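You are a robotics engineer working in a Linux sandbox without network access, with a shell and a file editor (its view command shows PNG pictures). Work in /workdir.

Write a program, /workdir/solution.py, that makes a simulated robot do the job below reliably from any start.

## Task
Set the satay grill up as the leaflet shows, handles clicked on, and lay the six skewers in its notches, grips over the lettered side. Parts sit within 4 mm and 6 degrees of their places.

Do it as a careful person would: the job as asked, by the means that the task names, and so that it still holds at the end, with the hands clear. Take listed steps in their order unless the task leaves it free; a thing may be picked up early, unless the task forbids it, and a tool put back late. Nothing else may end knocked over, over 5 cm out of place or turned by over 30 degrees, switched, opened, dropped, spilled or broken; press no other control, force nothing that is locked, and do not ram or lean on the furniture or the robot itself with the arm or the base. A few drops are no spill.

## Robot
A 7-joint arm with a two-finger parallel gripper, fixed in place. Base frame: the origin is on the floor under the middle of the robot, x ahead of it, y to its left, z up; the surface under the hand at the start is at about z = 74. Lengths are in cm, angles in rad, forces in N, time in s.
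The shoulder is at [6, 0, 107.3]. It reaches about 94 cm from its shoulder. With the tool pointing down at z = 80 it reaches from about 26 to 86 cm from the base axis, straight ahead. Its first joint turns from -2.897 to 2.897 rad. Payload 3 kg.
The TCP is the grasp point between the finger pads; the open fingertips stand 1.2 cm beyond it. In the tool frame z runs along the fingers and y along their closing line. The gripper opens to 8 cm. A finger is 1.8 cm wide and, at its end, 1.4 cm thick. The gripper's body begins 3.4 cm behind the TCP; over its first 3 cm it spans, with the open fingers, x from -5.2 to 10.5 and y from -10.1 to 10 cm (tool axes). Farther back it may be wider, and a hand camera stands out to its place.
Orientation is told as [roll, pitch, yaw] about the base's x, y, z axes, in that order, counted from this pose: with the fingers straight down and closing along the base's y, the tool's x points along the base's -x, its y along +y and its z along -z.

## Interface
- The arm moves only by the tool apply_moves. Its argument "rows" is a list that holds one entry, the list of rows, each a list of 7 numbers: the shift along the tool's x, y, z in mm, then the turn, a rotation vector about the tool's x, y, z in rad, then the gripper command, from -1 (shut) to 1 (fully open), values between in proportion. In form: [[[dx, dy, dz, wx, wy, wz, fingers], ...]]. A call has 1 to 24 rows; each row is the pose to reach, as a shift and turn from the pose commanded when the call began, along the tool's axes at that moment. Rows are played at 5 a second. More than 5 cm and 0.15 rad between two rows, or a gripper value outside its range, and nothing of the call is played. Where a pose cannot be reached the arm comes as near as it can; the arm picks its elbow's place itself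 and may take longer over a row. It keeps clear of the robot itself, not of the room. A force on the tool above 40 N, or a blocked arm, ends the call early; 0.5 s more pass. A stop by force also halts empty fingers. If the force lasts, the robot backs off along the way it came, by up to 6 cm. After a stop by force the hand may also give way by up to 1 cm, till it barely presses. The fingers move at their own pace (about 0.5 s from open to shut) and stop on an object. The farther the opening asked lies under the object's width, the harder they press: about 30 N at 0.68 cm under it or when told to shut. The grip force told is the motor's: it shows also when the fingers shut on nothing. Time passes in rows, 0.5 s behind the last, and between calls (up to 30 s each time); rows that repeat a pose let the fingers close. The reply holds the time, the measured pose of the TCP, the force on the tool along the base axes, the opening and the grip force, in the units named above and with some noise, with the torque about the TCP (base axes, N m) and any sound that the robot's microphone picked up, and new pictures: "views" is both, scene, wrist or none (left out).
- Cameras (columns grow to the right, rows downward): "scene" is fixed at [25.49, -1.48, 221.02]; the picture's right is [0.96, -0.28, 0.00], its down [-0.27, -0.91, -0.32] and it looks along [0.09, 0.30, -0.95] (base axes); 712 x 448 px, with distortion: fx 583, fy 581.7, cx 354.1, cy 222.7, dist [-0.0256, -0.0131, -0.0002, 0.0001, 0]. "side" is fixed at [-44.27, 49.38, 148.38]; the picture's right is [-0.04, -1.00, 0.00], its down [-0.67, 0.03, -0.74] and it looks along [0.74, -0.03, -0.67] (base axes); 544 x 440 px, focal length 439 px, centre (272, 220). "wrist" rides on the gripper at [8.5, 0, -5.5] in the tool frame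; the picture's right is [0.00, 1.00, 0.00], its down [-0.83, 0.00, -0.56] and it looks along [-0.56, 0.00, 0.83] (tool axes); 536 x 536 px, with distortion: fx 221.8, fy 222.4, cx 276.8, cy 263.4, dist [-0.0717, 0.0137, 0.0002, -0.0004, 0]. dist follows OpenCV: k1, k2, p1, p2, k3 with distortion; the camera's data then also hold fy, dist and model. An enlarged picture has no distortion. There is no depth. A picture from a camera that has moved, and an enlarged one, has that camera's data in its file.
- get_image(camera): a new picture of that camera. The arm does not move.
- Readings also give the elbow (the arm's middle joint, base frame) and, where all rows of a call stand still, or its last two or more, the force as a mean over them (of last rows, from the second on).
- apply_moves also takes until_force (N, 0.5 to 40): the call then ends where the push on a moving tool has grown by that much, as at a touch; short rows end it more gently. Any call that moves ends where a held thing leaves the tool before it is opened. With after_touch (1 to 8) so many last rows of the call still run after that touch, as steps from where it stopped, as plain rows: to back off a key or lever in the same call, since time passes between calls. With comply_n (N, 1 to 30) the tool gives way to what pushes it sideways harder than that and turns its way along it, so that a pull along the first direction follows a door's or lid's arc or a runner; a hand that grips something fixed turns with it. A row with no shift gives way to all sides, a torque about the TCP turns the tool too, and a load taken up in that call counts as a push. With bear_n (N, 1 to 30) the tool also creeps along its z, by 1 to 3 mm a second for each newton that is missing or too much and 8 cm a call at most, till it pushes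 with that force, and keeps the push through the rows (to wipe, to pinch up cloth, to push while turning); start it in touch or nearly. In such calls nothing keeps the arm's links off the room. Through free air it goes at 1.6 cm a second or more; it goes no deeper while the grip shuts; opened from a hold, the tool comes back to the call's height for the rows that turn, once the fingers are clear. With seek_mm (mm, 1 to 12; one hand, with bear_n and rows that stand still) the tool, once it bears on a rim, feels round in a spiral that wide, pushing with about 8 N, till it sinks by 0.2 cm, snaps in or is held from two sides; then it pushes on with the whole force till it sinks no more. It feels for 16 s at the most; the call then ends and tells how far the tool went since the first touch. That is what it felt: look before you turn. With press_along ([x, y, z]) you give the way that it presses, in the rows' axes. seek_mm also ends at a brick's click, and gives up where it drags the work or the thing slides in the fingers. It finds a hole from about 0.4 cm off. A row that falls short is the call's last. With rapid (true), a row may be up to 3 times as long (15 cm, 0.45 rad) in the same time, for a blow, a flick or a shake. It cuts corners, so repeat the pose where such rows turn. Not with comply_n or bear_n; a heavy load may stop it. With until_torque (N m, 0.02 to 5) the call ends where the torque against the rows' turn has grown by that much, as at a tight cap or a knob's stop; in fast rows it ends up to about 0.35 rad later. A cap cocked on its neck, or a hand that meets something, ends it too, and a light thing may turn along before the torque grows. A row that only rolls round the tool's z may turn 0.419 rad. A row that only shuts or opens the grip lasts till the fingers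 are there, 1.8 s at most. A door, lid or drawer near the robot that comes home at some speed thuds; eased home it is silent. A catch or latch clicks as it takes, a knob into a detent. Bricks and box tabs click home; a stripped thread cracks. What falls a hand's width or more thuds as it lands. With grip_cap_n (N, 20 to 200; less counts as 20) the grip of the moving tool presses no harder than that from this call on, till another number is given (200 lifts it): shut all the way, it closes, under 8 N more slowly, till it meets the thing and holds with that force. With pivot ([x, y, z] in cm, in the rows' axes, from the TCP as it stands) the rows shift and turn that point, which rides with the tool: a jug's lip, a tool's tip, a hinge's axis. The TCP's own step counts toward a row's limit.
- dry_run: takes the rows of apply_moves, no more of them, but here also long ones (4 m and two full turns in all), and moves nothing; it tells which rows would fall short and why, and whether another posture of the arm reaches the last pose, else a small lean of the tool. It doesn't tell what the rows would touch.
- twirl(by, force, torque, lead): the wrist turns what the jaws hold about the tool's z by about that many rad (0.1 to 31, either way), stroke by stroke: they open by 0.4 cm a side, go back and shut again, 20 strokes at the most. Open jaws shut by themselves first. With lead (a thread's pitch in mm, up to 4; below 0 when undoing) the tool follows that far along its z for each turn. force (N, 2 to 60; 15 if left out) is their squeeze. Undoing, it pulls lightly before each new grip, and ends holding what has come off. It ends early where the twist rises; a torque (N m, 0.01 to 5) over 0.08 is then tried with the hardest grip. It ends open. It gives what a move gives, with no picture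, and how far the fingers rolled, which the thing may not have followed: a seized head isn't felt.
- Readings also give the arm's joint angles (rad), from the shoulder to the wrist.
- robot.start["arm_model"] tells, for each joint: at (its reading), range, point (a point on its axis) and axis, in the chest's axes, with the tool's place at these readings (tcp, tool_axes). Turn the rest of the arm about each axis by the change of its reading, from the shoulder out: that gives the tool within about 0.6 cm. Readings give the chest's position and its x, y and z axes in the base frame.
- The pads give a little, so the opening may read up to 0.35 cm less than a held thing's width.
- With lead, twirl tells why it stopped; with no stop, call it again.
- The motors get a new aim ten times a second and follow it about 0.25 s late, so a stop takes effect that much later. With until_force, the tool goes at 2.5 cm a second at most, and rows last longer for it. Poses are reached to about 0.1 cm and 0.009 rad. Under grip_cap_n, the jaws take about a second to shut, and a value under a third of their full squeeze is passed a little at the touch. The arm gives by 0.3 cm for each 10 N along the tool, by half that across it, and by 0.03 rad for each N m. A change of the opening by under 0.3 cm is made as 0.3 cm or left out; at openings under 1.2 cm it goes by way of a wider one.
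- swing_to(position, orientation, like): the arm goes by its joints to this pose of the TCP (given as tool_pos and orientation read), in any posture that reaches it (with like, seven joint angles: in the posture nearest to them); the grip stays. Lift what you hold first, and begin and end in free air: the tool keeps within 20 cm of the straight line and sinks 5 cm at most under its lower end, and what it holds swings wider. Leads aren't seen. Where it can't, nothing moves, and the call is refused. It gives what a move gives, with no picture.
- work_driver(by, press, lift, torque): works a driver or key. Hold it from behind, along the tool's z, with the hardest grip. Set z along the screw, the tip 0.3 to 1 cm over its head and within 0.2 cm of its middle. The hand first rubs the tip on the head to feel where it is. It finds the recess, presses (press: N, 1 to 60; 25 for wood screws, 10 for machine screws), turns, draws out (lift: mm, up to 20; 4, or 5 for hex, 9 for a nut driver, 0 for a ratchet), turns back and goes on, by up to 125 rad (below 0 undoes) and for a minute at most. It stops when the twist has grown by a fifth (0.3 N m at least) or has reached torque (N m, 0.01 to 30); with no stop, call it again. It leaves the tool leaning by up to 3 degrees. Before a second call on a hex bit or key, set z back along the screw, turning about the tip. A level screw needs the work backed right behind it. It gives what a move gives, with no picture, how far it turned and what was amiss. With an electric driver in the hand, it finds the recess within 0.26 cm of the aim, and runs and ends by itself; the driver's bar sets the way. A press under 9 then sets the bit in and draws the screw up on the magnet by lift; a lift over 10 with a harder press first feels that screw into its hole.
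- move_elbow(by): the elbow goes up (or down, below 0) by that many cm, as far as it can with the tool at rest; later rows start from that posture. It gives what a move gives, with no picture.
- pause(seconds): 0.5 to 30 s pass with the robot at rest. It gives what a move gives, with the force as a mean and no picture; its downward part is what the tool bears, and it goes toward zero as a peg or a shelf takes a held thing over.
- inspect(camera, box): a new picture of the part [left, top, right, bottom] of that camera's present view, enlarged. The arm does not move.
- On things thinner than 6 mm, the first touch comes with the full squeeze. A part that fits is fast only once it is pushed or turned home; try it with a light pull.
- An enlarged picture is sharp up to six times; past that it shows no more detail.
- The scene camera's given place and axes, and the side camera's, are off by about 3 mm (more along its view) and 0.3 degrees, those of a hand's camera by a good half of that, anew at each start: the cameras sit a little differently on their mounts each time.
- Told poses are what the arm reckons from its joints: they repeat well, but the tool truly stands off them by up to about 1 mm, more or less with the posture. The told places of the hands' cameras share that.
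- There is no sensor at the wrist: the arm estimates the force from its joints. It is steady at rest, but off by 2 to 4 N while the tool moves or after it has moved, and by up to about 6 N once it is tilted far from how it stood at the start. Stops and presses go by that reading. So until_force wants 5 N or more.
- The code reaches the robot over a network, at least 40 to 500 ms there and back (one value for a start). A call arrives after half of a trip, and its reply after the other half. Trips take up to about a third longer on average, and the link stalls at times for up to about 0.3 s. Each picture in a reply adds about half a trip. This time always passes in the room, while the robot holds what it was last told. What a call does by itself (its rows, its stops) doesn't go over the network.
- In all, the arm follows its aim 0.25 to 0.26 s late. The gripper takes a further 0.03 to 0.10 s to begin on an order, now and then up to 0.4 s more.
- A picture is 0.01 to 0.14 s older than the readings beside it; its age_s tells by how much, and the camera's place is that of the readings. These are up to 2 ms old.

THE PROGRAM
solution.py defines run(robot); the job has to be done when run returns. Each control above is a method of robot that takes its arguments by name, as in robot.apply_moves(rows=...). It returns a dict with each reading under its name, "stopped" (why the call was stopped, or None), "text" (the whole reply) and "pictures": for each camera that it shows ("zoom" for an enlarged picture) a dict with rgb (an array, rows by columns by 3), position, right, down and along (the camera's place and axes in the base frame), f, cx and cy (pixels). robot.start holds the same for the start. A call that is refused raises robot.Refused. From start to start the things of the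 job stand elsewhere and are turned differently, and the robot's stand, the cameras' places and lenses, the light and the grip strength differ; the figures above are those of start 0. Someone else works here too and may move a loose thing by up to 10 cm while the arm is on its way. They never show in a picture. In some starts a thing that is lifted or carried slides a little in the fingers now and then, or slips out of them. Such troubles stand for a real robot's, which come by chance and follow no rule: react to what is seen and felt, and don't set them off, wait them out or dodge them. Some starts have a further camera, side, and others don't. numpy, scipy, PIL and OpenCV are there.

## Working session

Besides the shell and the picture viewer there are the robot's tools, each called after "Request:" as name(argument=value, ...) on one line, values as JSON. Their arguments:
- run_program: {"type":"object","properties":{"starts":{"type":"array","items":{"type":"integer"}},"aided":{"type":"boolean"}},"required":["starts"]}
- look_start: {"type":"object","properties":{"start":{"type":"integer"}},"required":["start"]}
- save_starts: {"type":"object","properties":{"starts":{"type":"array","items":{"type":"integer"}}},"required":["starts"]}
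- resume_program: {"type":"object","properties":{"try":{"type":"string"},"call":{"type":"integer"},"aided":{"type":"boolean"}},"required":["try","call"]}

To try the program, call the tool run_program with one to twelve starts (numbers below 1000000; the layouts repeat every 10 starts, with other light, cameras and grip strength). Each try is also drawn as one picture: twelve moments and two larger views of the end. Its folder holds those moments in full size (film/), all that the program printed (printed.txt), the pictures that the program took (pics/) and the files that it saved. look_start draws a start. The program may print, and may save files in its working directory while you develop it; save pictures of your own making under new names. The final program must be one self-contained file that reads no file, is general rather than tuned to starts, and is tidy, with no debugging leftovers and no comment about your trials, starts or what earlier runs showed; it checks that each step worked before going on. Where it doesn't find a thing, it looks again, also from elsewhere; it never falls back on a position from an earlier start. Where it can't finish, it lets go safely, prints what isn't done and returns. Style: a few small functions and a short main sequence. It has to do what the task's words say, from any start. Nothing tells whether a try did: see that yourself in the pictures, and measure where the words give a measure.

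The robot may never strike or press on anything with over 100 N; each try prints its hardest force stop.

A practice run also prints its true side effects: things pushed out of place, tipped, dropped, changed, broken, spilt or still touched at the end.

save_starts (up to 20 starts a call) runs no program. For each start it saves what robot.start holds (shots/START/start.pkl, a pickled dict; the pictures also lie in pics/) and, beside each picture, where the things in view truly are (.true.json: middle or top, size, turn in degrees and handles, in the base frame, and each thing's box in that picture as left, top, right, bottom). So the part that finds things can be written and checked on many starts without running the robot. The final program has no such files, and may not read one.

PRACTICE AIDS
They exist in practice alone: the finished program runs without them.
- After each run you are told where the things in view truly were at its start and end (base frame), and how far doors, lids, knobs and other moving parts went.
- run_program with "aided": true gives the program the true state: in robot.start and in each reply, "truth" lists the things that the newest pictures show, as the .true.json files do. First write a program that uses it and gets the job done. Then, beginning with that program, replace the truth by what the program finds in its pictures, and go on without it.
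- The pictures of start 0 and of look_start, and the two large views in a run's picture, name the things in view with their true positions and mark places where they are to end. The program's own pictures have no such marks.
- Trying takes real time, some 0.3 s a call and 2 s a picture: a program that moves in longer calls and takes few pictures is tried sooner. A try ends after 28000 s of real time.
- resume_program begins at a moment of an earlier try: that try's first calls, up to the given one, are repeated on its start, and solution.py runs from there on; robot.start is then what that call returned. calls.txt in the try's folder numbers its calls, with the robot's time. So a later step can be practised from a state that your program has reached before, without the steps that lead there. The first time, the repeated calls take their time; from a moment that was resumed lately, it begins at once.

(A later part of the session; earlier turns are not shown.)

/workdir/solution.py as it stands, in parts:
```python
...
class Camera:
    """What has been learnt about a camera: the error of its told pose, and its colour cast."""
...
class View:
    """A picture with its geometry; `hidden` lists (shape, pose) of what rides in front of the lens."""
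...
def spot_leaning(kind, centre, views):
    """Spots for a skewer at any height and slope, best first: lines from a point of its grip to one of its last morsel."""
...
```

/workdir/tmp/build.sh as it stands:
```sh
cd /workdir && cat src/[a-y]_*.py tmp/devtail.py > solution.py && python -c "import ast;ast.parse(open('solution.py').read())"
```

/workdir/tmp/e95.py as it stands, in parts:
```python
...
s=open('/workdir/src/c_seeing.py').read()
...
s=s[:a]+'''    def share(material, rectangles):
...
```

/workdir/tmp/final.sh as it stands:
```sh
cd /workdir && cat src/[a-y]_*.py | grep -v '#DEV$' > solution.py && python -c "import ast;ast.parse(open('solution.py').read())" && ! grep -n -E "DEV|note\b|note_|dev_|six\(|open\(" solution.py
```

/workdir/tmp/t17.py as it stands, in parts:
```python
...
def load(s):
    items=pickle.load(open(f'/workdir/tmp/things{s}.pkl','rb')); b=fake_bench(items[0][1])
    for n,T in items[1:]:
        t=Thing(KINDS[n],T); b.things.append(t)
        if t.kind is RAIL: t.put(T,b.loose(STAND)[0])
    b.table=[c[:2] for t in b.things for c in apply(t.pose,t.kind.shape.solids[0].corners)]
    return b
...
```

```bash
cd /workdir; cat src/d_arm.py; sed -n 1,152p src/c_seeing.py
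```

```text
# ---------------------------------------------------------------- the arm

DOWN = np.diag([-1.0, 1.0, -1.0, 1.0])
FINGERTIP = 1.2
TWIST_MIDDLE, TWIST_RANGE = 0.78, 2.65
WRIST_BALL = 7.5 * unit(np.array(list(itertools.product(np.linspace(-1, 1, 7), np.linspace(-1, 1, 7), [-0.6]))))


def tool_at(x, y, z, yaw=0.0, pitch=0.0, roll=0.0):
    """A tool pose; at zero angles it points down, with the camera on its -x side."""
    return pose(x, y, z, yaw, pitch, roll) @ DOWN


def tips_at(x, y, z, yaw=0.0, pitch=0.0):
    """The tool pose that has the lowest edge of the fingertips at a point."""
    T = tool_at(0, 0, 0, yaw, pitch)
    return shifted(T, *([x, y, z] - apply(T, [0.9 * np.sign(-pitch), 0, FINGERTIP])))


class Arm:
    def __init__(self, robot):
        self.robot, self.reply = robot, robot.start
        self.shoulder = np.array(robot.start['chest position']) + robot.start['arm_model']['point'][1]
        self.cameras = {name: Camera() for name in robot.start['pictures']}
        self.asked_opening = self.opening

    @property
    def tool(self):
        return tool_at(*self.reply['tool_pos'], *self.reply['orientation'][::-1])

    @property
    def opening(self):
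        return self.reply['opening']

    @property
    def is_cramped(self):
        """Whether the elbow has wandered off sideways, or a joint is at its limit."""
        angles, ranges = np.array(self.reply['joint angles']), np.array(self.robot.start['arm_model']['range'])
        return abs(angles[2]) > 1.2 or np.abs(ranges - angles[:, None]).min() < 0.03

    def wrist(self, T):
        inwards = unit(apply(inv(T), self.shoulder)[:2])
        return apply(T, [*(8.8 * inwards), -20.7])

    def reaches(self, T):
        """Whether the wrist stays well inside its range of distance and twist."""
        x, y, _ = apply(inv(T), self.shoulder)
        stretch = self.wrist(T) - self.shoulder
        return norm(stretch[:2]) > 21.5 and norm(stretch) < 71 and abs(wrap(np.arctan2(y, x) - TWIST_MIDDLE)) < TWIST_RANGE

    def polar(self, T):
        """A pose as bearing and radius from the shoulder, height, twist and lean."""
        x, y, _ = T[:3, 3] - self.shoulder
        bearing = np.arctan2(y, x)
        turn = Rotation.from_matrix((pose(yaw=-bearing) @ T @ DOWN)[:3, :3])
        twist = TWIST_MIDDLE + wrap(2 * np.arctan2(*turn.as_quat()[2:]) - TWIST_MIDDLE)
        lean = (turn * Rotation.from_euler('z', -twist)).as_rotvec()
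        return np.array([bearing, np.hypot(x, y), T[2, 3], twist, *lean[:2]])

    def from_polar(self, bearing, radius, z, twist=0.0, *lean):
        lean = lean or (0.0, 0.0)
        return pose(*self.shoulder[:2], z, bearing) @ step_pose([radius, 0, 0, *lean, 0]) @ tool_at(0, 0, 0, twist)

    def turn(self, A, B):
        """How far the tool turns about the vertical on its way from A to B."""
        bearing, _, _, twist, *_ = self.polar(B) - self.polar(A)
        return abs(bearing + twist)

    def arc(self, A, B):
        """Poses from A to B, going round the shoulder."""
        start, change = self.polar(A), self.polar(B) - self.polar(A)
        turn = np.hypot(self.turn(A, B), norm(change[4:]))
        count = int(max(np.hypot(change[0] * (start[1] + max(change[1], 0)), norm(change[1:3])) / 3, turn / 0.11)) + 1
        return [self.from_polar(*(start + change * i / count)) for i in range(count + 1)]

    @staticmethod
    def line(A, B, pace):
        """Poses from A to B, at most `pace` cm apart."""
        step = step_between(A, B)
        count = int(np.ceil(max(norm(step[:3]) / pace, norm(step[3:]) / min(0.12, 0.08 * pace), 1)))
        return [A @ step_pose(step * (i + 1) / count) for i in range(count)]

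    def command(self, control, **arguments):
        try:
            self.reply = control(**arguments)
        except self.robot.Refused as refusal:
            raise Trouble(f'a move was refused ({refusal})') from None

    def follow(self, path, **options):
        """Play a list of poses; returns whether it ran to its end."""
        fingers = float(np.clip(self.asked_opening / 4 - 1, -1, 1))
        for first in range(0, len(path), 24):
            tool = self.tool
            rows = [[*(step_between(tool, T) * [10, 10, 10, 1, 1, 1]).tolist(), fingers] for T in path[first:first + 24]]
            self.command(self.robot.apply_moves, rows=[rows], **options)
            note_reply(self.reply, path[first:first + 24][-1])  #DEV
            if self.reply['stopped'] or norm(step_between(self.tool, path[first:first + 24][-1])[:3]) > 1.5:
                return False
        return True

    def move(self, T, pace=2.5, **options):
        return self.follow(self.line(self.tool, T, pace), **options)

    def settle(self, T):
        """Go to a pose close by, and trim away what the arm falls short of it."""
        for _ in range(3):
            error = step_between(self.tool, T)
            if norm(error[:3]) < 0.05 and norm(error[3:]) < 0.006:
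                break
            self.move(T, 1.0)

    def rise(self, height, pace=2.0, **options):
        return self.move(shifted(self.tool, z=height), pace, **options)

    def set_opening(self, opening, **options):
        self.asked_opening = opening
        self.follow([self.tool] * 2, **options)

    def grips(self, width):
        """Whether the fingers press on something of that width."""
        return self.reply['finger_force'] > 2.5 and -min(0.45, width / 2) < self.opening - width < 0.3

    def heard(self, sound):
        return sound in str(self.reply.get('heard'))

    def look(self, name='wrist'):
        reply = self.robot.get_image(camera=name)
        note_picture(self, name); dev_truth(reply)  #DEV
        return View(reply['pictures'][name], self.cameras[name], [(hand_shape(round(self.opening, 1)), self.tool)])


# ---------------------------------------------------------------- pictures

def ramp(value, low, high):
    return np.clip((value - low) / (high - low), 0, 1)


def likeness(material, colour):
    """How well colours (log brightness, log red/green, log green/blue) suit a material, 0 to 1."""
    _, red, yellow = np.moveaxis(colour, -1, 0)
    if material == 'teal':
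        return ramp(-red, 0.06, 0.2) * ramp(yellow, 0.5, 0.3)
    if material == 'brown':
        return ramp(red - 0.5 * yellow, 0.06, 0.14)
    if material == 'bamboo':
        return ramp(yellow - 0.7 * red, 0.08, 0.2) * ramp(red, -0.1, 0)
    if material == 'wood':
        return ramp(red, 0.05, 0.12) * ramp(yellow, 0.11, 0.2)
    if material == 'green':
        return ramp(-red, 0.08, 0.2) * ramp(yellow, 0.25, 0.45)
    if material == 'orange':
        return ramp(red, 0.1, 0.2) * ramp(yellow, 0.15, 0.3) * ramp(yellow - 2.5 * red, 0.1, -0.1)
    if material == 'food':
        return ramp(np.hypot(red, yellow), 0.18, 0.32)
    return ramp(np.hypot(red, yellow), 0.2, 0.1)


@dataclass
class Camera:
    """What has been learnt about a camera: the error of its told pose, and its colour cast."""
    mount: np.ndarray = field(default_factory=lambda: np.eye(4))
    greys: list = field(default_factory=list)

    @property
    def cast(self):
        return np.r_[0, np.median(self.greys[:7], axis=0)]


class View:
    """A picture with its geometry; `hidden` lists (shape, pose) of what rides in front of the lens."""

    def __init__(self, picture, camera, hidden=()):
        self.picture, self.camera, self.hidden = picture, camera, list(hidden)
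        axes = np.column_stack([picture['right'], picture['down'], picture['along']])
        self.told = step_pose(np.r_[picture['position'], Rotation.from_matrix(axes).as_rotvec()])
        rgb = picture['rgb'].astype(np.float32) + 4
        red, green, blue = cv2.split(np.log(cv2.GaussianBlur(rgb, (0, 0), 0.8)))
        self.image = cv2.merge([np.log(cv2.GaussianBlur(rgb.mean(axis=2), (0, 0), 0.6)), red - green, green - blue])
        camera.greys.append(np.percentile(self.image[::4, ::4, 1:], 20, axis=(0, 1)))

    @property
    def frame(self):
        return self.told @ self.camera.mount

    @property
    def eye(self):
        return self.frame[:3, 3]

    def project(self, points):
        """Pixel positions; far outside the picture for points that the lens does not take in."""
        local = apply(inv(self.frame), points)
        depth = np.maximum(local[..., 2], 1e-3)
        x, y = np.clip(local[..., 0] / depth, -2, 2), np.clip(local[..., 1] / depth, -2, 2)
        k1, k2, p1, p2, k3 = self.picture.get('dist', np.zeros(5))
        r2 = x * x + y * y
        gain = 1 + r2 * (k1 + r2 * (k2 + r2 * k3))
        u = self.picture['f'] * (x * gain + 2 * p1 * x * y + p2 * (r2 + 2 * x * x)) + self.picture['cx']
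        v = self.picture.get('fy', self.picture['f']) * (y * gain + p1 * (r2 + 2 * y * y) + 2 * p2 * x * y) + self.picture['cy']
        return np.where(((r2 < 3.5) & (depth > 1))[..., None], np.stack([u, v], -1) - 0.5, -1000.0)

    def sees(self, points, margin=3):
        pixel = self.project(points)
        return ((pixel > margin) & (pixel < np.array(self.image.shape[1::-1]) - 1 - margin)).all(axis=-1)

    def clear_to(self, point, others):
        """Whether nothing that is known stands between the lens and a point."""
        return all(shape.entries(T, self.eye, [point]).min() > 1 for shape, T in [*self.hidden, *others])

    def colours(self, points):
        """The colours at a two-dimensional array of points."""
        pixel = self.project(points).astype(np.float32)
        return cv2.remap(self.image, pixel, None, cv2.INTER_LINEAR, borderMode=cv2.BORDER_REPLICATE) - self.camera.cast


# ---------------------------------------------------------------- spotting things

CELL = 0.4


class Chart:
    """A view redrawn as seen from straight above, over a square about a centre."""

    def __init__(self, view, centre, half):
        self.view, self.layers = view, {}
        steps = np.arange(-half, half, CELL)
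        self.grid = np.stack([*np.meshgrid(centre[0] + steps, centre[1] + steps), np.full((len(steps),) * 2, centre[2])], -1)

    def layer(self, material, z):
        """How much each cell at that height looks like the material."""
        if (material, z) not in self.layers:
            points = self.grid + [0, 0, z]
            colour = self.view.colours(points).astype(np.float32)
            window = np.ones((int((13 if material == 'black' else 6.2) / CELL) | 1,) * 2)
            darkness = cv2.morphologyEx(colour[..., 0], cv2.MORPH_BLACKHAT, window)
            if material == 'ink':
                suits = ramp(darkness, 0.1, 0.35)
            elif material == 'white':
                backdrop = colour[..., 0] + darkness
                suits = ramp(backdrop - cv2.blur(backdrop, window.shape), 0, 0.05)
            elif material == 'black':
                suits = ramp(darkness, 0.4, 0.85) * ramp(np.hypot(colour[..., 1], colour[..., 2]), 0.3, 0.18)
            elif material == 'brown':
                suits = ramp(darkness, 0.15, 0.35) * likeness('brown', colour)
            else:
                suits = likeness(material, colour)
            self.layers[material, z] = (suits * self.view.sees(points)).astype(np.float32)
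        return self.layers[material, z]

    def spot(self, kind, least=0.3):
        """The places that look like this kind of thing, as (score, pose), best first."""
        best, best_yaw = np.zeros((2, *self.grid.shape[:2]))
        turns = int(kind.period * min(np.ptp(kind.shape.corners[:, :2], axis=0).max(), 22) / 1.4)
        for yaw in np.arange(turns) * kind.period / turns:
            scores = [cv2.filter2D(self.layer(patch.material, patch.z), -1, stencil(patch, yaw))
                      for patch in kind.patches]
            score = np.prod(np.maximum(scores, 0.03), axis=0) ** (1 / len(scores))
            best_yaw[score > best], best = yaw, np.maximum(best, score)
        peaks = np.nonzero((best > least) & (best == ndimage.maximum_filter(best, int(4 / CELL))))
        spots = [(score, pose(*point + [0, 0, kind.rest], yaw))
                 for score, point, yaw in zip(best[peaks], self.grid[peaks], best_yaw[peaks])]
        return sorted(spots, key=lambda spot: -spot[0])


@lru_cache(2048)
def stencil(patch, yaw):
    """The filter that takes the mean inside a turned patch less the mean outside it."""
    size = max(np.hypot(max(np.abs(span(x))), max(np.abs(span(y)))) for x, y in patch.inside + patch.outside)
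    steps = CELL * np.arange(-int(size / CELL) - 1, int(size / CELL) + 2)
    turned = (steps[None] + 1j * steps[:, None]) * np.exp(-1j * yaw)

    def within(value, extent):
        low, high = span(extent)
        return ramp(np.minimum(value - low, high - value), -CELL / 2, CELL / 2)

    def mean(rectangles):
        cover = sum(within(turned.real, x) * within(turned.imag, y) for x, y in rectangles)
        return cover / max(np.sum(cover), 1)

    return (mean(patch.inside) - 1.8 * mean(patch.outside)).astype(np.float32)
```

```bash
cd /workdir; sed -n 352,362p runs/103_start406/calls.txt; python tmp/mkresume.py 103_start406 357 tmp/exp7b.py; tail -12 solution.py | cut -c1-160
```

```text
352 502.7 s apply_moves
353 505.9 s apply_moves
354 507.1 s apply_moves
355 508.6 s apply_moves
356 513.1 s apply_moves
357 513.2 s get_image
358 517.5 s apply_moves
359 517.6 s get_image
360 521.9 s apply_moves
361 522.0 s get_image
362 552.8 s apply_moves
    for n, g in STATE['greys'].items(): b.arm.cameras[n].greys = [np.array(x) for x in g]
    return b
DROP=[53.34,31.45,91.6,-85.81+180]
def run(robot):
    b = dev_resume(robot); b.arm.asked_opening = 4
    b.missing = [Thing(VEGETABLE, level(pose(*DROP[:3], DROP[3] * DEG) @ pose(11)), was_lost=True)]; b.missing[0].home = b.missing[0].place
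    note('lost at', b.missing[0].pose, [t.kind.name for t in b.things if t.kind.rest and t.seat])
    try:
        insist(b, fill, [s for s in SKEWER_SEATS if s.kind is VEGETABLE][:1 + any(t.kind is VEGETABLE and t.seat for t in b.things)])
    except Trouble as t:
        print('Stopped', t)
    dev_end(robot, b)
```

Request:
resume_program(try="103_start406", call=354, aided=true)

```text
start 406: the program ran to its end; ended at 577 s after 51 calls; force stops 0; side effects: none; picture: runs/105_start406/film.png
truly, at the start (base frame, cm): grill firebox middle [41.5, 40.5, 79.1], turned -42.0 degrees; fire grate middle [22.1, 59.9, 76.2], turned 45.0 degrees; charcoal log middle [3.5, 70.9, 75.7], turned -31.0 degrees; charcoal log middle [16.2, 75.3, 75.7], turned -101.0 degrees; charcoal log middle [37.6, 74.4, 75.7], turned -124.0 degrees; charcoal log middle [25.2, 83.9, 75.7], turned 138.0 degrees; notched rail middle [26.3, 30.0, 76.3], turned -47.0 degrees; notched rail middle [29.5, 33.0, 76.3], turned -47.0 degrees; shrimp skewer middle [50.6, 1.2, 75.2], turned 38.0 degrees; vegetable skewer middle [67.2, 19.7, 75.6], turned 47.0 degrees; shrimp skewer middle [56.7, 8.5, 75.5], turned 47.0 degrees; shrimp skewer middle [60.2, 12.2, 75.5], turned 47.0 degrees; vegetable skewer middle [62.1, 40.7, 74.8], turned -116.0 degrees; shrimp skewer middle [63.7, 16.0, 75.5], turned 47.0 degrees; grill handle middle [2.3, 54.5, 75.2], turned 54.0 degrees; grill handle middle [10.6, 44.1, 75.2], turned 67.0 degrees
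truly, at the end (base frame, cm): grill firebox middle [41.5, 40.5, 79.1], turned -42.0 degrees; fire grate middle [41.5, 40.5, 80.4], turned -42.0 degrees; charcoal log middle [34.6, 46.7, 80.5], turned -43.0 degrees; charcoal log middle [48.4, 34.2, 80.5], turned 137.0 degrees; charcoal log middle [38.6, 43.1, 80.5], turned 138.0 degrees; charcoal log middle [44.3, 37.9, 80.5], turned 137.0 degrees; notched rail middle [37.1, 35.9, 84.0], turned -42.0 degrees; notched rail middle [45.8, 45.2, 84.0], turned -42.0 degrees; shrimp skewer middle [50.6, 1.2, 75.2], turned 38.0 degrees; vegetable skewer middle [35.0, 43.4, 85.1], turned -42.0 degrees; shrimp skewer middle [56.7, 8.5, 75.5], turned 47.0 degrees; shrimp skewer middle [60.2, 12.2, 75.5], turned 47.0 degrees; vegetable skewer middle [62.1, 40.7, 74.8], turned -116.0 degrees; shrimp skewer middle [63.7, 16.0, 75.5], turned 47.0 degrees; grill handle middle [53.5, 29.5, 81.7], turned -43.0 degrees; grill handle middle [29.4, 51.5, 81.7], turned -43.0 degrees
```

```bash
cd /workdir; cat runs/105_start406/printed.txt | head; grep -v -E "finds|trial|refit box|sits" runs/105_start406/log.txt | cut -c1-190 | head -40
```

```text
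[0 0s] lost at [52.54 42.42 91.6 94.19 0. 0.] []
[6 522s] RUMMAGED [59.84 41.75 80.2 54.95 41.03 4.76] s=0.85 n=209 err=[-0.6 0. -1.5 0.9] tilt=41 vegetable skewer
[6 522s] resting [59.65 41.89 74.94 52.71 -0.21 0.01] s=0.16 n=93 err=[-0.6 0.2 -6.8 -1.3] tilt=41 vegetable skewer
[6 522s] PLAN vegetable skewer [59.84 41.75 80.2 54.95 41.03 4.76] grip [-11. 0. 0.65 0. 0. 0.] 3.000 None
[8 534s] locate [59.92 41.83 80.19 54.85 40.78 4.71] s=0.95 n=81 err=[-0.5 0. -1.5 0.8] tilt=41 vegetable skewer
[10 536s] locate [59.93 41.76 80.31 54.55 41.12 4.5] s=0.96 n=64 err=[-0.6 0. -1.4 0.6] tilt=41 vegetable skewer
[16 542s] pinch vegetable skewer -0.022 1.330 9.900
[20 547s] load [36.71 45.06 88.18 47.63 -0.12 -0.12] s=0.72 n=46 err=[-0.1 -0.1 0.3 -0.4] tilt=1 vegetable skewer moved [-0.06 0.02 0. 0.24 -0.12 0.]
[22 548s] load [36.56 45.11 86.56 47.29 0. -0.17] s=0.72 n=46 err=[0. 0. 0.2 0.3] tilt=1 vegetable skewer moved [0. 0. 0. 0.07 0.01 0.]
[26 552s] load [36.69 45.26 85.25 47.51 -0.07 0.29] s=0.83 n=42 err=[0. 0. 0.2 0.5] vegetable skewer moved [0.03 0. 0.01 -0.06 0.04 0.]
[26 552s] lowered 0.032
[31 557s] review [36.75 45.3 85.18 47.02 -0.07 0.] s=0.94 n=86 err=[0. 0. 0.2 0.] vegetable skewer off [0.27 0.01 0.03 -0.4 -0.07 0.]
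[33 560s] review [36.75 45.29 85.21 46.99 -0.13 0.] s=0.93 n=170 err=[0. 0. 0.2 0.] vegetable skewer off [0.21 0.07 0.05 -0.42 -0.13 0.]
[33 560s] NUDGE vegetable skewer [-0.09 -0.2] 0.422 [-11. 0. 0.65 0. 0. 0.] 3.000
[35 564s] locate [36.75 45.28 85.21 47.24 0.05 0.] s=0.93 n=86 err=[0. 0. 0.2 0.2] vegetable skewer
[37 565s] locate [36.75 45.25 85.22 47.15 0.2 0.01] s=0.91 n=79 err=[0. 0. 0.2 0.2] vegetable skewer
[42 571s] pinch vegetable skewer -0.013 1.320 9.400
[48 576s] review [36.63 45.17 85.19 47.41 -0.07 0.] s=0.96 n=83 err=[0. 0. 0.1 -0.6] vegetable skewer off [0.09 0.01 0.02 -0.02 -0.07 0.]
[48 576s] END worst 42.95 log4 [-0.1 -0.1 0.] a-1 t120; shri-11 [41.7 -3.3 -9.5] a89 t0; shri-2 [32.7 -3.3 -9.5] a89 t0; vege7 [-13.5 0.2 0.] a0 t0; shri2 [28.2 -3.3 -9.5] a89 t0
```

```bash
cd /workdir; cp -r src old/src_v15; sh tmp/final.sh; echo rc=$?; wc -l solution.py; awk 'length>130{print FILENAME": "FNR": "length}' solution.py; python -m pyflakes solution.py 2>&1 | head; cp solution.py old/final_v5.py; diff old/final_v4.py old/final_v5.py; head -30 solution.py
```

```text
rc=0
1848 solution.py
python3.13: No module named pyflakes
191a192
> GRIP_X, MORSEL_X = -11.6, 3.75
297c298
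<     return [Patch('brown', 1.6, stripes([-11.6], 2.2, 0.5), (((-14, -9.2), (1.1, 1.9)), ((-14, -9.2), (-1.9, -1.1)))),
---
>     return [Patch('brown', 1.6, stripes([GRIP_X], 2.2, 0.5), (((-14, -9.2), (1.1, 1.9)), ((-14, -9.2), (-1.9, -1.1)))),
299c300
<             Patch(food, 1.8, stripes((-3.75, 3.75), 1.25, 1.2), ())]
---
>             Patch(food, 1.8, stripes((-MORSEL_X, MORSEL_X), 1.25, 1.2), ())]
545a547,575
> def crossings(charts, material, count):
>     """The points above the table that look most like a material in all the views."""
>     heights = np.arange(0.5, 17, 0.7)
>     agreement = [np.prod([np.maximum(chart.layer(material, z)[::2, ::2], 0.3) for chart in charts], axis=0) for z in heights]
>     points = charts[0].grid[::2, ::2] + heights[:, None, None, None] * [0, 0, 1]
>     return points.reshape(-1, 3)[np.argsort(agreement, axis=None)[-count:]]
> 
> 
> def spot_leaning(kind, centre, views):
>     """Spots for a skewer at any height and slope, best first: lines from a point of its grip to one of its last morsel."""
>     charts = [Chart(view, centre, 24) for view in views]
>     grips, morsels = crossings(charts, 'brown', 600), crossings(charts, kind.patches[-1].material, 1000)
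>     i, j = np.nonzero(np.abs(norm(morsels - grips[:, None], axis=2) - (MORSEL_X - GRIP_X)) < 0.3)
>     grips, along = grips[i[:30000]], unit(morsels[j] - grips[i])[:30000]
>     axes = np.stack([along, unit(np.cross([0, 0, 1], along))], axis=1)
> 
>     def share(material, rectangles):
>         marks = [[x - GRIP_X, np.mean(span(y))] for xs, y in rectangles for x in np.linspace(*span(xs), 5)[1:-1]]
>         if not marks or not len(grips):
>             return np.zeros(len(grips))
>         points = grips[:, None] + marks @ axes
>         return np.mean([likeness(material, view.colours(points)) * view.sees(points) for view in views], axis=(0, 2))
> 
>     scores = np.prod([np.maximum(share(patch.material, patch.inside) - share(patch.material, patch.outside), 0.03)
>                       for patch in kind.patches], axis=0)
>     return [(scores[k], pose(*grips[k] - GRIP_X * along[k], np.arctan2(*along[k, 1::-1]), -np.arcsin(along[k, 2])))
>             for k in np.argsort(-scores)[:300]]
> 
> 
1072c1102
<             if not any(thing.kind.hold for thing in self.missing):
---
>             if not any(views or thing.kind.hold for thing in self.missing):
1096c1126
<                      for score, T in apart(spots)[:kind.count + 5] if not self.taken(kind, T)]
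---
>                      for score, T in apart(spots)[:20 if kind is LEAFLET else kind.count + 5] if not self.taken(kind, T)]
1099c1129
<                 if wanted and found.good(max(0.4, 1.15 - score)) and not self.taken(kind, found.pose):
---
>                 if wanted and found.good(max(0.4, 1.15 - score), 90) and not self.taken(kind, found.pose):
1124c1154,1157
<         """Fits on top of whatever lies round a place; then the best of them again, shifted lengthwise or turned about."""
---
>         """Fits on top of whatever lies round a place; then the best of them again, shifted lengthwise or turned about.
> 
>         A skewer is first looked for by its colours, as it may lean on something.
>         """
1135a1169,1171
>         if kind.rest:
>             spots = apart(spot_leaning(kind, [*around[:2, 3], self.centre[2]], views))
>             yield from map(fit_at, [T for _, T in spots if not self.taken(kind, T)][:12])
1143c1179
<         """Whether a thing of that kind is known to lie there already; a rail is told by its row of teeth."""
---
>         """Whether a thing of that shape is known to lie there already; a rail is told by its row of teeth."""
1147c1183,1184
<         offsets = [inv(thing.pose) @ T for thing in self.things if thing.kind is kind and thing is not but]
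---
>         offsets = [inv(thing.pose) @ T for thing in self.things
>                    if thing is not but and (thing.kind is kind or {thing.kind, kind} == {SHRIMP, VEGETABLE})]
1153c1190
<         """Spots that are neither behind the firebox or leaflet nor under the robot."""
---
>         """Spots that are neither behind the firebox or leaflet nor under the robot; the leaflet faces both."""
1156c1193,1197
<         return [(score, T) for score, T in (chart.spot(kind) if kind.patches else ())
---
>         spots = chart.spot(kind, 0.2 if kind is LEAFLET else 0.3) if kind.patches else []
>         if kind is LEAFLET:
>             spots = [(score, T) for score, T in spots if apply(inv(T), self.centre)[1] < -WIDTH
>                      and unit(apply(inv(T), self.arm.shoulder)[:2])[1] < -0.5]
>         return [(score, T) for score, T in spots
"""Sets up the satay grill: handles, grate, charcoal, rails and skewers, in the leaflet's order.

Lengths are in cm, angles in rad, poses are 4 x 4 matrices in the base frame.
"""
import itertools
from contextlib import suppress
from dataclasses import dataclass, field, replace
from functools import lru_cache

import cv2
import numpy as np
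from numpy.linalg import inv, norm
from scipy import ndimage
from scipy.spatial import ConvexHull
from scipy.spatial.transform import Rotation

PI = np.pi
DEG = PI / 180


class Trouble(Exception):
    """A step did not go as planned."""


# ---------------------------------------------------------------- poses

def pose(x=0.0, y=0.0, z=0.0, yaw=0.0, pitch=0.0, roll=0.0):
    T = np.eye(4)
    T[:3, :3] = Rotation.from_euler('xyz', [roll, pitch, yaw]).as_matrix()
    T[:3, 3] = x, y, z
```

```bash
cd /workdir; python - <<'EOF'
import importlib.util,numpy as np,pickle
sp=importlib.util.spec_from_file_location('s','/workdir/solution.py'); import sys; s=importlib.util.module_from_spec(sp); sys.modules['s']=s; sp.loader.exec_module(s)
d=pickle.load(open('/workdir/shots/0/start.pkl','rb'))
v=s.View(d['pictures']['wrist'],s.Camera())
old=s.crossings
s.crossings=lambda c,m,n: np.zeros((n,3))
print(s.spot_leaning(s.SHRIMP,[40,40,74],[v]))
s.crossings=old
print(len(s.spot_leaning(s.SHRIMP,[40,40,74],[v])), len(s.spot_leaning(s.VEGETABLE,[400,40,74],[v])))
EOF
```

```text
[]
300 300
```

Request:
run_program(starts=[410,411,412,413,414,415,416,417,418,419])

```text
start 410: the program ran to its end; ended at 741 s after 510 calls; force stops 0; side effects: none; picture: runs/106_start410/film.png
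truly, at the start (base frame, cm): grill firebox middle [39.8, 41.1, 79.1], turned -46.0 degrees; fire grate middle [20.2, 57.0, 76.2], turned 46.0 degrees; charcoal log middle [9.3, 65.1, 75.7], turned 103.0 degrees; charcoal log middle [36.2, 80.6, 75.7], turned 87.0 degrees; charcoal log middle [12.3, 75.1, 75.7], turned -147.0 degrees; charcoal log middle [23.5, 80.1, 75.7], turned 25.0 degrees; notched rail middle [27.5, 29.0, 76.3], turned -41.0 degrees; notched rail middle [30.4, 32.3, 76.3], turned -41.0 degrees; shrimp skewer middle [47.5, 7.2, 75.4], turned -123.0 degrees; vegetable skewer middle [72.4, 19.7, 75.6], turned -150.0 degrees; shrimp skewer middle [56.6, 9.7, 75.5], turned 45.0 degrees; shrimp skewer middle [60.2, 13.3, 75.5], turned 45.0 degrees; vegetable skewer middle [67.7, 38.6, 74.8], turned -143.0 degrees; shrimp skewer middle [63.8, 16.9, 75.5], turned 45.0 degrees; grill handle middle [-5.2, 65.8, 75.2], turned -88.0 degrees; grill handle middle [3.4, 53.8, 75.2], turned 150.0 degrees
truly, at the end (base frame, cm): grill firebox middle [39.8, 41.1, 79.1], turned -46.0 degrees; fire grate middle [39.8, 41.1, 80.4], turned -45.0 degrees; charcoal log middle [33.4, 47.8, 80.5], turned 133.0 degrees; charcoal log middle [42.5, 38.3, 80.5], turned 134.0 degrees; charcoal log middle [46.4, 34.4, 80.5], turned 134.0 degrees; charcoal log middle [37.0, 43.9, 80.5], turned -46.0 degrees; notched rail middle [35.4, 36.7, 84.0], turned -46.0 degrees; notched rail middle [44.2, 45.6, 84.0], turned -46.0 degrees; shrimp skewer middle [30.3, 47.5, 85.0], turned -45.0 degrees; vegetable skewer middle [33.4, 44.3, 85.0], turned -46.0 degrees; shrimp skewer middle [36.5, 41.0, 85.0], turned -46.0 degrees; shrimp skewer middle [39.7, 37.9, 85.0], turned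 -45.0 degrees; vegetable skewer middle [42.9, 34.7, 85.0], turned -45.0 degrees; shrimp skewer middle [45.9, 31.5, 85.0], turned -45.0 degrees; grill handle middle [51.2, 29.4, 81.7], turned -45.0 degrees; grill handle middle [28.4, 52.8, 81.7], turned 135.0 degrees
Trying again: the arm was stopped on its way (stopped in row 4: the held thing left the tool; the commanded pose is now the measured one)

start 411: the program ran to its end; ended at 700 s after 536 calls; force stops 0; side effects: none; picture: runs/106_start411/film.png
truly, at the start (base frame, cm): grill firebox middle [55.6, 33.3, 79.1], turned -47.0 degrees; fire grate middle [35.1, 54.7, 76.2], turned 60.0 degrees; charcoal log middle [18.4, 62.1, 75.7], turned -41.0 degrees; charcoal log middle [37.6, 77.8, 75.7], turned -71.0 degrees; charcoal log middle [22.8, 72.0, 75.7], turned 49.0 degrees; charcoal log middle [55.1, 50.7, 75.7], turned -134.0 degrees; notched rail middle [42.3, 22.3, 76.3], turned -46.0 degrees; notched rail middle [45.4, 25.4, 76.3], turned -46.0 degrees; shrimp skewer middle [64.1, -4.0, 75.1], turned -128.0 degrees; vegetable skewer middle [81.6, 13.4, 75.6], turned 45.0 degrees; shrimp skewer middle [70.7, 2.6, 75.5], turned 45.0 degrees; shrimp skewer middle [74.4, 6.2, 75.5], turned 45.0 degrees; vegetable skewer middle [86.1, 15.3, 75.6], turned -132.0 degrees; shrimp skewer middle [78.0, 9.8, 75.5], turned 45.0 degrees; grill handle middle [9.9, 56.2, 75.2], turned 31.0 degrees; grill handle middle [18.1, 44.9, 75.2], turned 59.0 degrees
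truly, at the end (base frame, cm): grill firebox middle [55.6, 33.3, 79.1], turned -47.0 degrees; fire grate middle [55.5, 33.3, 80.4], turned -48.0 degrees; charcoal log middle [49.3, 40.2, 80.5], turned -47.0 degrees; charcoal log middle [58.0, 30.6, 80.5], turned -49.0 degrees; charcoal log middle [62.0, 26.5, 80.5], turned -48.0 degrees; charcoal log middle [52.9, 36.2, 80.5], turned 133.0 degrees; notched rail middle [50.9, 29.1, 84.0], turned -47.0 degrees; notched rail middle [60.2, 37.7, 84.0], turned -47.0 degrees; shrimp skewer middle [46.3, 40.1, 85.1], turned -47.0 degrees; vegetable skewer middle [58.5, 26.9, 85.1], turned -47.0 degrees; shrimp skewer middle [52.3, 33.5, 85.1], turned -47.0 degrees; shrimp skewer middle [55.3, 30.1, 85.1], turned -48.0 degrees; vegetable skewer middle [49.4, 36.8, 85.1], turned -47.0 degrees; shrimp skewer middle [61.4, 23.5, 85.1], turned -48.0 degrees; grill handle middle [66.6, 21.3, 81.7], turned -48.0 degrees; grill handle middle [44.6, 45.3, 81.7], turned -48.0 degrees

start 412: the program ran to its end; ended at 786 s after 587 calls; force stops 0; side effects: none; picture: runs/106_start412/film.png
truly, at the start (base frame, cm): grill firebox middle [46.8, 34.4, 79.1], turned -51.0 degrees; fire grate middle [28.2, 53.8, 76.2], turned 49.0 degrees; charcoal log middle [5.3, 55.6, 75.7], turned -61.0 degrees; charcoal log middle [43.1, 79.4, 75.7], turned -140.0 degrees; charcoal log middle [37.4, 74.4, 75.7], turned -138.0 degrees; charcoal log middle [58.0, 48.3, 75.7], turned 3.0 degrees; notched rail middle [37.1, 17.5, 76.3], turned -50.0 degrees; notched rail middle [40.5, 20.3, 76.3], turned -50.0 degrees; shrimp skewer middle [58.3, -5.4, 75.1], turned -142.0 degrees; vegetable skewer middle [75.6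, 11.9, 75.6], turned 40.0 degrees; shrimp skewer middle [63.8, 2.1, 75.5], turned 40.0 degrees; shrimp skewer middle [67.7, 5.4, 75.5], turned 40.0 degrees; vegetable skewer middle [72.3, 37.4, 74.8], turned -136.0 degrees; shrimp skewer middle [71.7, 8.6, 75.5], turned 40.0 degrees; grill handle middle [16.0, 39.3, 75.2], turned 79.0 degrees; grill handle middle [17.9, 60.5, 75.2], turned 118.0 degrees
truly, at the end (base frame, cm): grill firebox middle [46.8, 34.4, 79.1], turned -51.0 degrees; fire grate middle [46.9, 34.3, 80.4], turned -52.0 degrees; charcoal log middle [40.9, 41.7, 80.5], turned -52.0 degrees; charcoal log middle [49.3, 31.3, 80.5], turned 129.0 degrees; charcoal log middle [44.4, 37.4, 80.5], turned 129.0 degrees; charcoal log middle [52.7, 27.0, 80.5], turned -51.0 degrees; notched rail middle [42.0, 30.4, 84.0], turned -51.0 degrees; notched rail middle [51.7, 38.4, 84.0], turned -52.0 degrees; shrimp skewer middle [52.1, 24.2, 85.0], turned -52.0 degrees; vegetable skewer middle [40.8, 38.2, 85.0], turned -51.0 degrees; shrimp skewer middle [37.9, 41.6, 85.0], turned -51.0 degrees; shrimp skewer middle [43.6, 34.7, 85.0], turned -52.0 degrees; vegetable skewer middle [49.2, 27.6, 85.0], turned -51.0 degrees; shrimp skewer middle [46.4, 31.2, 85.0], turned -51.0 degrees; grill handle middle [36.7, 47.1, 81.7], turned -51.0 degrees; grill handle middle [57.0, 21.6, 81.7], turned 129.0 degrees
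Trying again: the arm was stopped on its way (stopped in row 3: the held thing left the tool; the commanded pose is now the measured one)

start 413: the program ran to its end; ended at 798 s after 516 calls; force stops 0; side effects: none; picture: runs/106_start413/film.png
truly, at the start (base frame, cm): grill firebox middle [52.0, 14.6, 79.1], turned -92.0 degrees; fire grate middle [53.0, 41.7, 76.2], turned 0.0 degrees; charcoal log middle [44.5, 60.5, 75.7], turned -143.0 degrees; charcoal log middle [71.4, 32.0, 75.7], turned 77.0 degrees; charcoal log middle [56.3, 57.9, 75.7], turned -175.0 degrees; charcoal log middle [66.7, 57.7, 75.7], turned 74.0 degrees; notched rail middle [35.3, 18.3, 76.3], turned -91.0 degrees; notched rail middle [39.7, 18.2, 76.3], turned -91.0 degrees; shrimp skewer middle [36.0, -12.8, 75.5], turned 2.0 degrees; vegetable skewer middle [69.2, 13.7, 74.8], turned -163.0 degrees; shrimp skewer middle [42.3, -18.3, 75.5], turned -3.0 degrees; shrimp skewer middle [47.4, -18.5, 75.5], turned -3.0 degrees; vegetable skewer middle [60.3, -21.4, 75.6], turned 2.0 degrees; shrimp skewer middle [52.5, -18.7, 75.5], turned -3.0 degrees; grill handle middle [34.4, 48.6, 75.2], turned -21.0 degrees; grill handle middle [33.1, 63.1, 75.2], turned 53.0 degrees
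truly, at the end (base frame, cm): grill firebox middle [52.0, 14.6, 79.1], turned -92.0 degrees; fire grate middle [52.1, 14.7, 80.4], turned -92.0 degrees; charcoal log middle [52.2, 23.9, 80.5], turned 88.0 degrees; charcoal log middle [51.7, 5.3, 80.5], turned -92.0 degrees; charcoal log middle [52.1, 18.5, 80.5], turned 88.0 degrees; charcoal log middle [51.9, 10.8, 80.5], turned -92.0 degrees; notched rail middle [45.7, 14.9, 84.0], turned -92.0 degrees; notched rail middle [58.4, 14.6, 84.0], turned -92.0 degrees; shrimp skewer middle [50.0, 26.0, 85.0], turned -92.0 degrees; vegetable skewer middle [49.6, 8.0, 85.0], turned -92.0 degrees; shrimp skewer middle [49.6, 17.0, 85.0], turned -92.0 degrees; shrimp skewer middle [49.6, 12.5, 85.0], turned -91.0 degrees; vegetable skewer middle [49.9, 21.5, 85.0], turned -92.0 degrees; shrimp skewer middle [49.3, 3.6, 85.0], turned -91.0 degrees; grill handle middle [52.5, 30.9, 81.7], turned -92.0 degrees; grill handle middle [51.6, -1.7, 81.7], turned -93.0 degrees
Trying again: the arm was stopped on its way (stopped in row 3: the held thing left the tool; the commanded pose is now the measured one)
Trying again: the arm was stopped on its way (stopped in row 7: the held thing left the tool; the commanded pose is now the measured one)

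start 414: the program ran to its end; ended at 803 s after 516 calls; force stops 0; side effects: none; picture: runs/106_start414/film.png
truly, at the start (base frame, cm): grill firebox middle [58.7, 22.5, 79.1], turned -41.0 degrees; fire grate middle [37.7, 39.0, 76.2], turned 48.0 degrees; charcoal log middle [16.9, 55.0, 75.7], turned -80.0 degrees; charcoal log middle [42.0, 71.8, 75.7], turned -67.0 degrees; charcoal log middle [33.5, 63.1, 75.7], turned 123.0 degrees; charcoal log middle [29.2, 50.2, 75.7], turned -68.0 degrees; notched rail middle [42.2, 8.3, 76.3], turned -49.0 degrees; notched rail middle [45.5, 11.2, 76.3], turned -49.0 degrees; shrimp skewer middle [61.3, -14.3, 75.2], turned -135.0 degrees; vegetable skewer middle [82.6, -1.9, 75.6], turned 45.0 degrees; shrimp skewer middle [71.8, -12.7, 75.5], turned 45.0 degrees; shrimp skewer middle [75.4, -9.1, 75.5], turned 45.0 degrees; vegetable skewer middle [86.2, 1.7, 75.6], turned 45.0 degrees; shrimp skewer middle [79.0, -5.5, 75.5], turned 45.0 degrees; grill handle middle [13.9, 40.1, 75.2], turned -78.0 degrees; grill handle middle [25.9, 24.2, 75.2], turned -106.0 degrees
truly, at the end (base frame, cm): grill firebox middle [58.7, 22.6, 79.1], turned -41.0 degrees; fire grate middle [58.7, 22.5, 80.4], turned 139.0 degrees; charcoal log middle [65.7, 16.4, 80.5], turned -41.0 degrees; charcoal log middle [61.6, 19.9, 80.5], turned -41.0 degrees; charcoal log middle [55.7, 25.0, 80.5], turned 140.0 degrees; charcoal log middle [51.5, 28.7, 80.5], turned -41.0 degrees; notched rail middle [62.8, 27.4, 84.0], turned -41.0 degrees; notched rail middle [54.6, 17.8, 84.0], turned -41.0 degrees; shrimp skewer middle [48.7, 28.2, 85.0], turned -40.0 degrees; vegetable skewer middle [52.1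, 25.1, 85.0], turned -40.0 degrees; shrimp skewer middle [55.4, 22.3, 85.0], turned -41.0 degrees; shrimp skewer middle [58.8, 19.3, 85.0], turned -41.0 degrees; vegetable skewer middle [62.2, 16.3, 85.0], turned -41.0 degrees; shrimp skewer middle [65.7, 13.4, 85.0], turned -41.0 degrees; grill handle middle [71.0, 11.9, 81.7], turned -40.0 degrees; grill handle middle [46.4, 33.2, 81.7], turned 140.0 degrees

start 415: the program ran to its end; ended at 813 s after 487 calls; force stops 0; side effects: none; picture: runs/106_start415/film.png
truly, at the start (base frame, cm): grill firebox middle [47.7, 41.4, 79.1], turned -40.0 degrees; fire grate middle [31.5, 60.9, 76.2], turned 46.0 degrees; charcoal log middle [5.0, 70.5, 75.7], turned -13.0 degrees; charcoal log middle [19.4, 74.0, 75.7], turned -112.0 degrees; charcoal log middle [51.2, 59.7, 75.7], turned -41.0 degrees; charcoal log middle [44.1, 78.2, 75.7], turned -141.0 degrees; notched rail middle [33.6, 29.8, 76.3], turned -44.0 degrees; notched rail middle [36.6, 33.0, 76.3], turned -44.0 degrees; shrimp skewer middle [60.2, 1.9, 75.5], turned 45.0 degrees; vegetable skewer middle [74.5, 16.4, 75.6], turned 45.0 degrees; shrimp skewer middle [63.8, 5.6, 75.5], turned 45.0 degrees; shrimp skewer middle [67.3, 9.2, 75.5], turned 45.0 degrees; vegetable skewer middle [82.7, 22.6, 75.4], turned -103.0 degrees; shrimp skewer middle [70.9, 12.8, 75.5], turned 45.0 degrees; grill handle middle [9.2, 56.0, 75.2], turned 76.0 degrees; grill handle middle [18.1, 43.9, 75.2], turned 54.0 degrees
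truly, at the end (base frame, cm): grill firebox middle [47.7, 41.4, 79.1], turned -40.0 degrees; fire grate middle [47.7, 41.4, 80.4], turned -40.0 degrees; charcoal log middle [40.6, 47.4, 80.5], turned -40.0 degrees; charcoal log middle [44.8, 43.8, 80.5], turned 141.0 degrees; charcoal log middle [54.9, 35.5, 80.5], turned -40.0 degrees; charcoal log middle [50.6, 39.0, 80.5], turned 140.0 degrees; notched rail middle [43.6, 36.7, 84.0], turned -40.0 degrees; notched rail middle [51.6, 46.3, 84.0], turned -40.0 degrees; shrimp skewer middle [37.4, 46.8, 85.0], turned -40.0 degrees; vegetable skewer middle [51.3, 35.4, 85.0], turned -40.0 degrees; shrimp skewer middle [44.4, 41.0, 85.0], turned -40.0 degrees; shrimp skewer middle [47.8, 38.1, 85.0], turned -40.0 degrees; vegetable skewer middle [41.0, 44.0, 85.0], turned -40.0 degrees; shrimp skewer middle [54.7, 32.4, 85.0], turned -40.0 degrees; grill handle middle [60.2, 31.0, 81.7], turned -41.0 degrees; grill handle middle [35.2, 51.9, 81.7], turned -39.0 degrees

start 416: the program ran to its end; ended at 767 s after 531 calls; force stops 0; side effects: none; picture: runs/106_start416/film.png
truly, at the start (base frame, cm): grill firebox middle [41.5, 40.5, 79.1], turned -42.0 degrees; fire grate middle [22.1, 59.9, 76.2], turned 45.0 degrees; charcoal log middle [3.5, 70.9, 75.7], turned -31.0 degrees; charcoal log middle [16.2, 75.3, 75.7], turned -101.0 degrees; charcoal log middle [37.6, 74.4, 75.7], turned -124.0 degrees; charcoal log middle [25.2, 83.9, 75.7], turned 138.0 degrees; notched rail middle [26.3, 30.0, 76.3], turned -47.0 degrees; notched rail middle [29.5, 33.0, 76.3], turned -47.0 degrees; shrimp skewer middle [50.6, 1.2, 75.2], turned 38.0 degrees; vegetable skewer middle [67.2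, 19.7, 75.6], turned 47.0 degrees; shrimp skewer middle [56.7, 8.5, 75.5], turned 47.0 degrees; shrimp skewer middle [60.2, 12.2, 75.5], turned 47.0 degrees; vegetable skewer middle [62.1, 40.7, 74.8], turned -116.0 degrees; shrimp skewer middle [63.7, 15.9, 75.5], turned 47.0 degrees; grill handle middle [2.3, 54.5, 75.2], turned 54.0 degrees; grill handle middle [10.6, 44.1, 75.2], turned 67.0 degrees
truly, at the end (base frame, cm): grill firebox middle [41.5, 40.5, 79.1], turned -42.0 degrees; fire grate middle [41.5, 40.5, 80.4], turned -42.0 degrees; charcoal log middle [34.5, 46.8, 80.5], turned -43.0 degrees; charcoal log middle [48.4, 34.2, 80.5], turned 137.0 degrees; charcoal log middle [38.6, 43.1, 80.5], turned 138.0 degrees; charcoal log middle [44.3, 37.9, 80.5], turned 138.0 degrees; notched rail middle [37.3, 35.8, 84.0], turned -42.0 degrees; notched rail middle [45.8, 45.1, 84.0], turned -42.0 degrees; shrimp skewer middle [31.8, 46.4, 85.0], turned -42.0 degrees; vegetable skewer middle [34.9, 43.3, 85.0], turned -42.0 degrees; shrimp skewer middle [38.1, 40.2, 85.0], turned -42.0 degrees; shrimp skewer middle [41.4, 37.2, 85.0], turned -42.0 degrees; vegetable skewer middle [44.9, 34.3, 85.0], turned -42.0 degrees; shrimp skewer middle [48.1, 31.1, 85.0], turned -42.0 degrees; grill handle middle [53.5, 29.5, 81.7], turned -43.0 degrees; grill handle middle [29.4, 51.5, 81.7], turned -43.0 degrees

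start 417: the program ran to its end; ended at 783 s after 516 calls; force stops 0; side effects: none; picture: runs/106_start417/film.png
truly, at the start (base frame, cm): grill firebox middle [41.3, 49.9, 79.1], turned -36.0 degrees; fire grate middle [19.9, 65.1, 76.2], turned 44.0 degrees; charcoal log middle [-0.3, 80.8, 75.7], turned 137.0 degrees; charcoal log middle [16.7, 78.6, 75.7], turned 50.0 degrees; charcoal log middle [45.9, 65.3, 75.7], turned -144.0 degrees; charcoal log middle [30.0, 83.1, 75.7], turned 132.0 degrees; notched rail middle [28.7, 35.7, 76.3], turned -45.0 degrees; notched rail middle [31.8, 38.8, 76.3], turned -45.0 degrees; shrimp skewer middle [46.1, 13.1, 74.7], turned 46.0 degrees; vegetable skewer middle [68.1, 29.3, 75.6], turned 51.0 degrees; shrimp skewer middle [58.3, 13.1, 75.5], turned -129.0 degrees; shrimp skewer middle [61.7, 21.4, 75.5], turned 51.0 degrees; vegetable skewer middle [74.7, 31.7, 75.6], turned -138.0 degrees; shrimp skewer middle [64.9, 25.4, 75.5], turned 51.0 degrees; grill handle middle [2.3, 64.5, 75.2], turned 83.0 degrees; grill handle middle [10.4, 48.2, 75.2], turned -137.0 degrees
truly, at the end (base frame, cm): grill firebox middle [41.3, 49.9, 79.1], turned -36.0 degrees; fire grate middle [41.3, 50.0, 80.4], turned -37.0 degrees; charcoal log middle [48.7, 44.2, 80.5], turned 144.0 degrees; charcoal log middle [33.8, 55.4, 80.5], turned -37.0 degrees; charcoal log middle [38.1, 52.2, 80.5], turned 143.0 degrees; charcoal log middle [44.4, 47.6, 80.5], turned 144.0 degrees; notched rail middle [45.0, 54.9, 84.0], turned -36.0 degrees; notched rail middle [37.6, 44.8, 84.0], turned -36.0 degrees; shrimp skewer middle [30.9, 54.7, 85.0], turned -37.0 degrees; vegetable skewer middle [34.4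, 52.0, 85.0], turned -36.0 degrees; shrimp skewer middle [38.0, 49.3, 85.0], turned -37.0 degrees; shrimp skewer middle [41.6, 46.6, 85.0], turned -36.0 degrees; vegetable skewer middle [45.4, 43.9, 85.0], turned -36.0 degrees; shrimp skewer middle [49.0, 41.3, 85.0], turned -37.0 degrees; grill handle middle [54.4, 40.2, 81.7], turned -36.0 degrees; grill handle middle [28.2, 59.5, 81.7], turned 145.0 degrees

start 418: the program ran to its end; ended at 674 s after 503 calls; force stops 0; side effects: none; picture: runs/106_start418/film.png
truly, at the start (base frame, cm): grill firebox middle [60.0, 15.6, 79.1], turned -94.0 degrees; fire grate middle [58.0, 41.7, 76.2], turned 0.0 degrees; charcoal log middle [49.2, 54.0, 75.7], turned 0.0 degrees; charcoal log middle [55.0, 53.1, 75.7], turned -2.0 degrees; charcoal log middle [62.1, 55.5, 75.7], turned -3.0 degrees; charcoal log middle [73.2, 54.7, 75.7], turned -147.0 degrees; notched rail middle [41.4, 18.0, 76.3], turned -98.0 degrees; notched rail middle [45.8, 17.5, 76.3], turned -98.0 degrees; shrimp skewer middle [40.8, -17.7, 75.5], turned -1.0 degrees; vegetable skewer middle [61.2, -17.9, 75.6], turned -1.0 degrees; shrimp skewer middle [45.9, -17.8, 75.5], turned -1.0 degrees; shrimp skewer middle [51.0, -17.8, 75.5], turned -1.0 degrees; vegetable skewer middle [83.1, -12.5, 74.8], turned 163.0 degrees; shrimp skewer middle [56.1, -17.9, 75.5], turned -1.0 degrees; grill handle middle [57.9, 66.7, 75.2], turned 100.0 degrees; grill handle middle [40.5, 49.2, 75.2], turned 0.0 degrees
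truly, at the end (base frame, cm): grill firebox middle [60.0, 15.6, 79.1], turned -94.0 degrees; fire grate middle [60.0, 15.5, 80.4], turned -94.0 degrees; charcoal log middle [60.7, 25.0, 80.5], turned -94.0 degrees; charcoal log middle [59.4, 6.3, 80.5], turned -94.0 degrees; charcoal log middle [60.3, 19.3, 80.5], turned -94.0 degrees; charcoal log middle [59.7, 11.7, 80.5], turned 86.0 degrees; notched rail middle [66.3, 15.0, 84.0], turned -94.0 degrees; notched rail middle [53.8, 15.9, 84.0], turned -94.0 degrees; shrimp skewer middle [58.5, 26.9, 85.0], turned -94.0 degrees; vegetable skewer middle [58.1, 22.4, 85.0], turned -94.0 degrees; shrimp skewer middle [57.9, 17.9, 85.0], turned -94.0 degrees; shrimp skewer middle [57.5, 13.4, 85.0], turned -94.0 degrees; vegetable skewer middle [57.3, 8.9, 85.0], turned -94.0 degrees; shrimp skewer middle [56.9, 4.4, 85.0], turned -94.0 degrees; grill handle middle [58.9, -0.7, 81.7], turned 87.0 degrees; grill handle middle [61.2, 31.8, 81.7], turned -93.0 degrees

start 419: the program ran to its end; ended at 697 s after 468 calls; force stops 0; side effects: none; picture: runs/106_start419/film.png
truly, at the start (base frame, cm): grill firebox middle [39.6, 45.7, 79.1], turned 137.0 degrees; fire grate middle [15.9, 58.4, 76.2], turned 41.0 degrees; charcoal log middle [-11.6, 60.9, 75.7], turned 38.0 degrees; charcoal log middle [-1.9, 75.0, 75.7], turned 41.0 degrees; charcoal log middle [35.2, 78.9, 75.7], turned 78.0 degrees; charcoal log middle [17.1, 80.9, 75.7], turned -49.0 degrees; notched rail middle [23.8, 24.9, 76.3], turned -44.0 degrees; notched rail middle [26.9, 28.0, 76.3], turned -44.0 degrees; shrimp skewer middle [46.9, 5.8, 75.5], turned 45.0 degrees; vegetable skewer middle [61.2, 20.3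, 75.6], turned 45.0 degrees; shrimp skewer middle [50.5, 9.4, 75.5], turned 45.0 degrees; shrimp skewer middle [54.0, 13.0, 75.5], turned 45.0 degrees; vegetable skewer middle [75.8, 29.5, 74.9], turned 101.0 degrees; shrimp skewer middle [57.6, 16.7, 75.5], turned 45.0 degrees; grill handle middle [6.2, 63.3, 75.2], turned 143.0 degrees; grill handle middle [21.5, 41.7, 75.2], turned -137.0 degrees
truly, at the end (base frame, cm): grill firebox middle [39.6, 45.7, 79.1], turned 137.0 degrees; fire grate middle [39.6, 45.8, 80.4], turned 137.0 degrees; charcoal log middle [46.5, 39.3, 80.5], turned 137.0 degrees; charcoal log middle [32.9, 52.1, 80.5], turned 137.0 degrees; charcoal log middle [36.7, 48.3, 80.5], turned 137.0 degrees; charcoal log middle [42.5, 43.1, 80.5], turned 135.0 degrees; notched rail middle [35.3, 41.0, 84.0], turned -43.0 degrees; notched rail middle [43.9, 50.3, 84.0], turned -44.0 degrees; shrimp skewer middle [49.4, 39.6, 85.0], turned 137.0 degrees; vegetable skewer middle [46.1, 42.7, 85.0], turned 137.0 degrees; shrimp skewer middle [42.8, 45.8, 85.0], turned 137.0 degrees; shrimp skewer middle [39.6, 48.9, 85.0], turned 137.0 degrees; vegetable skewer middle [36.4, 52.1, 85.0], turned 137.0 degrees; shrimp skewer middle [33.1, 55.1, 85.0], turned 137.0 degrees; grill handle middle [51.4, 34.5, 81.7], turned -44.0 degrees; grill handle middle [27.7, 56.9, 81.7], turned -44.0 degrees
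```

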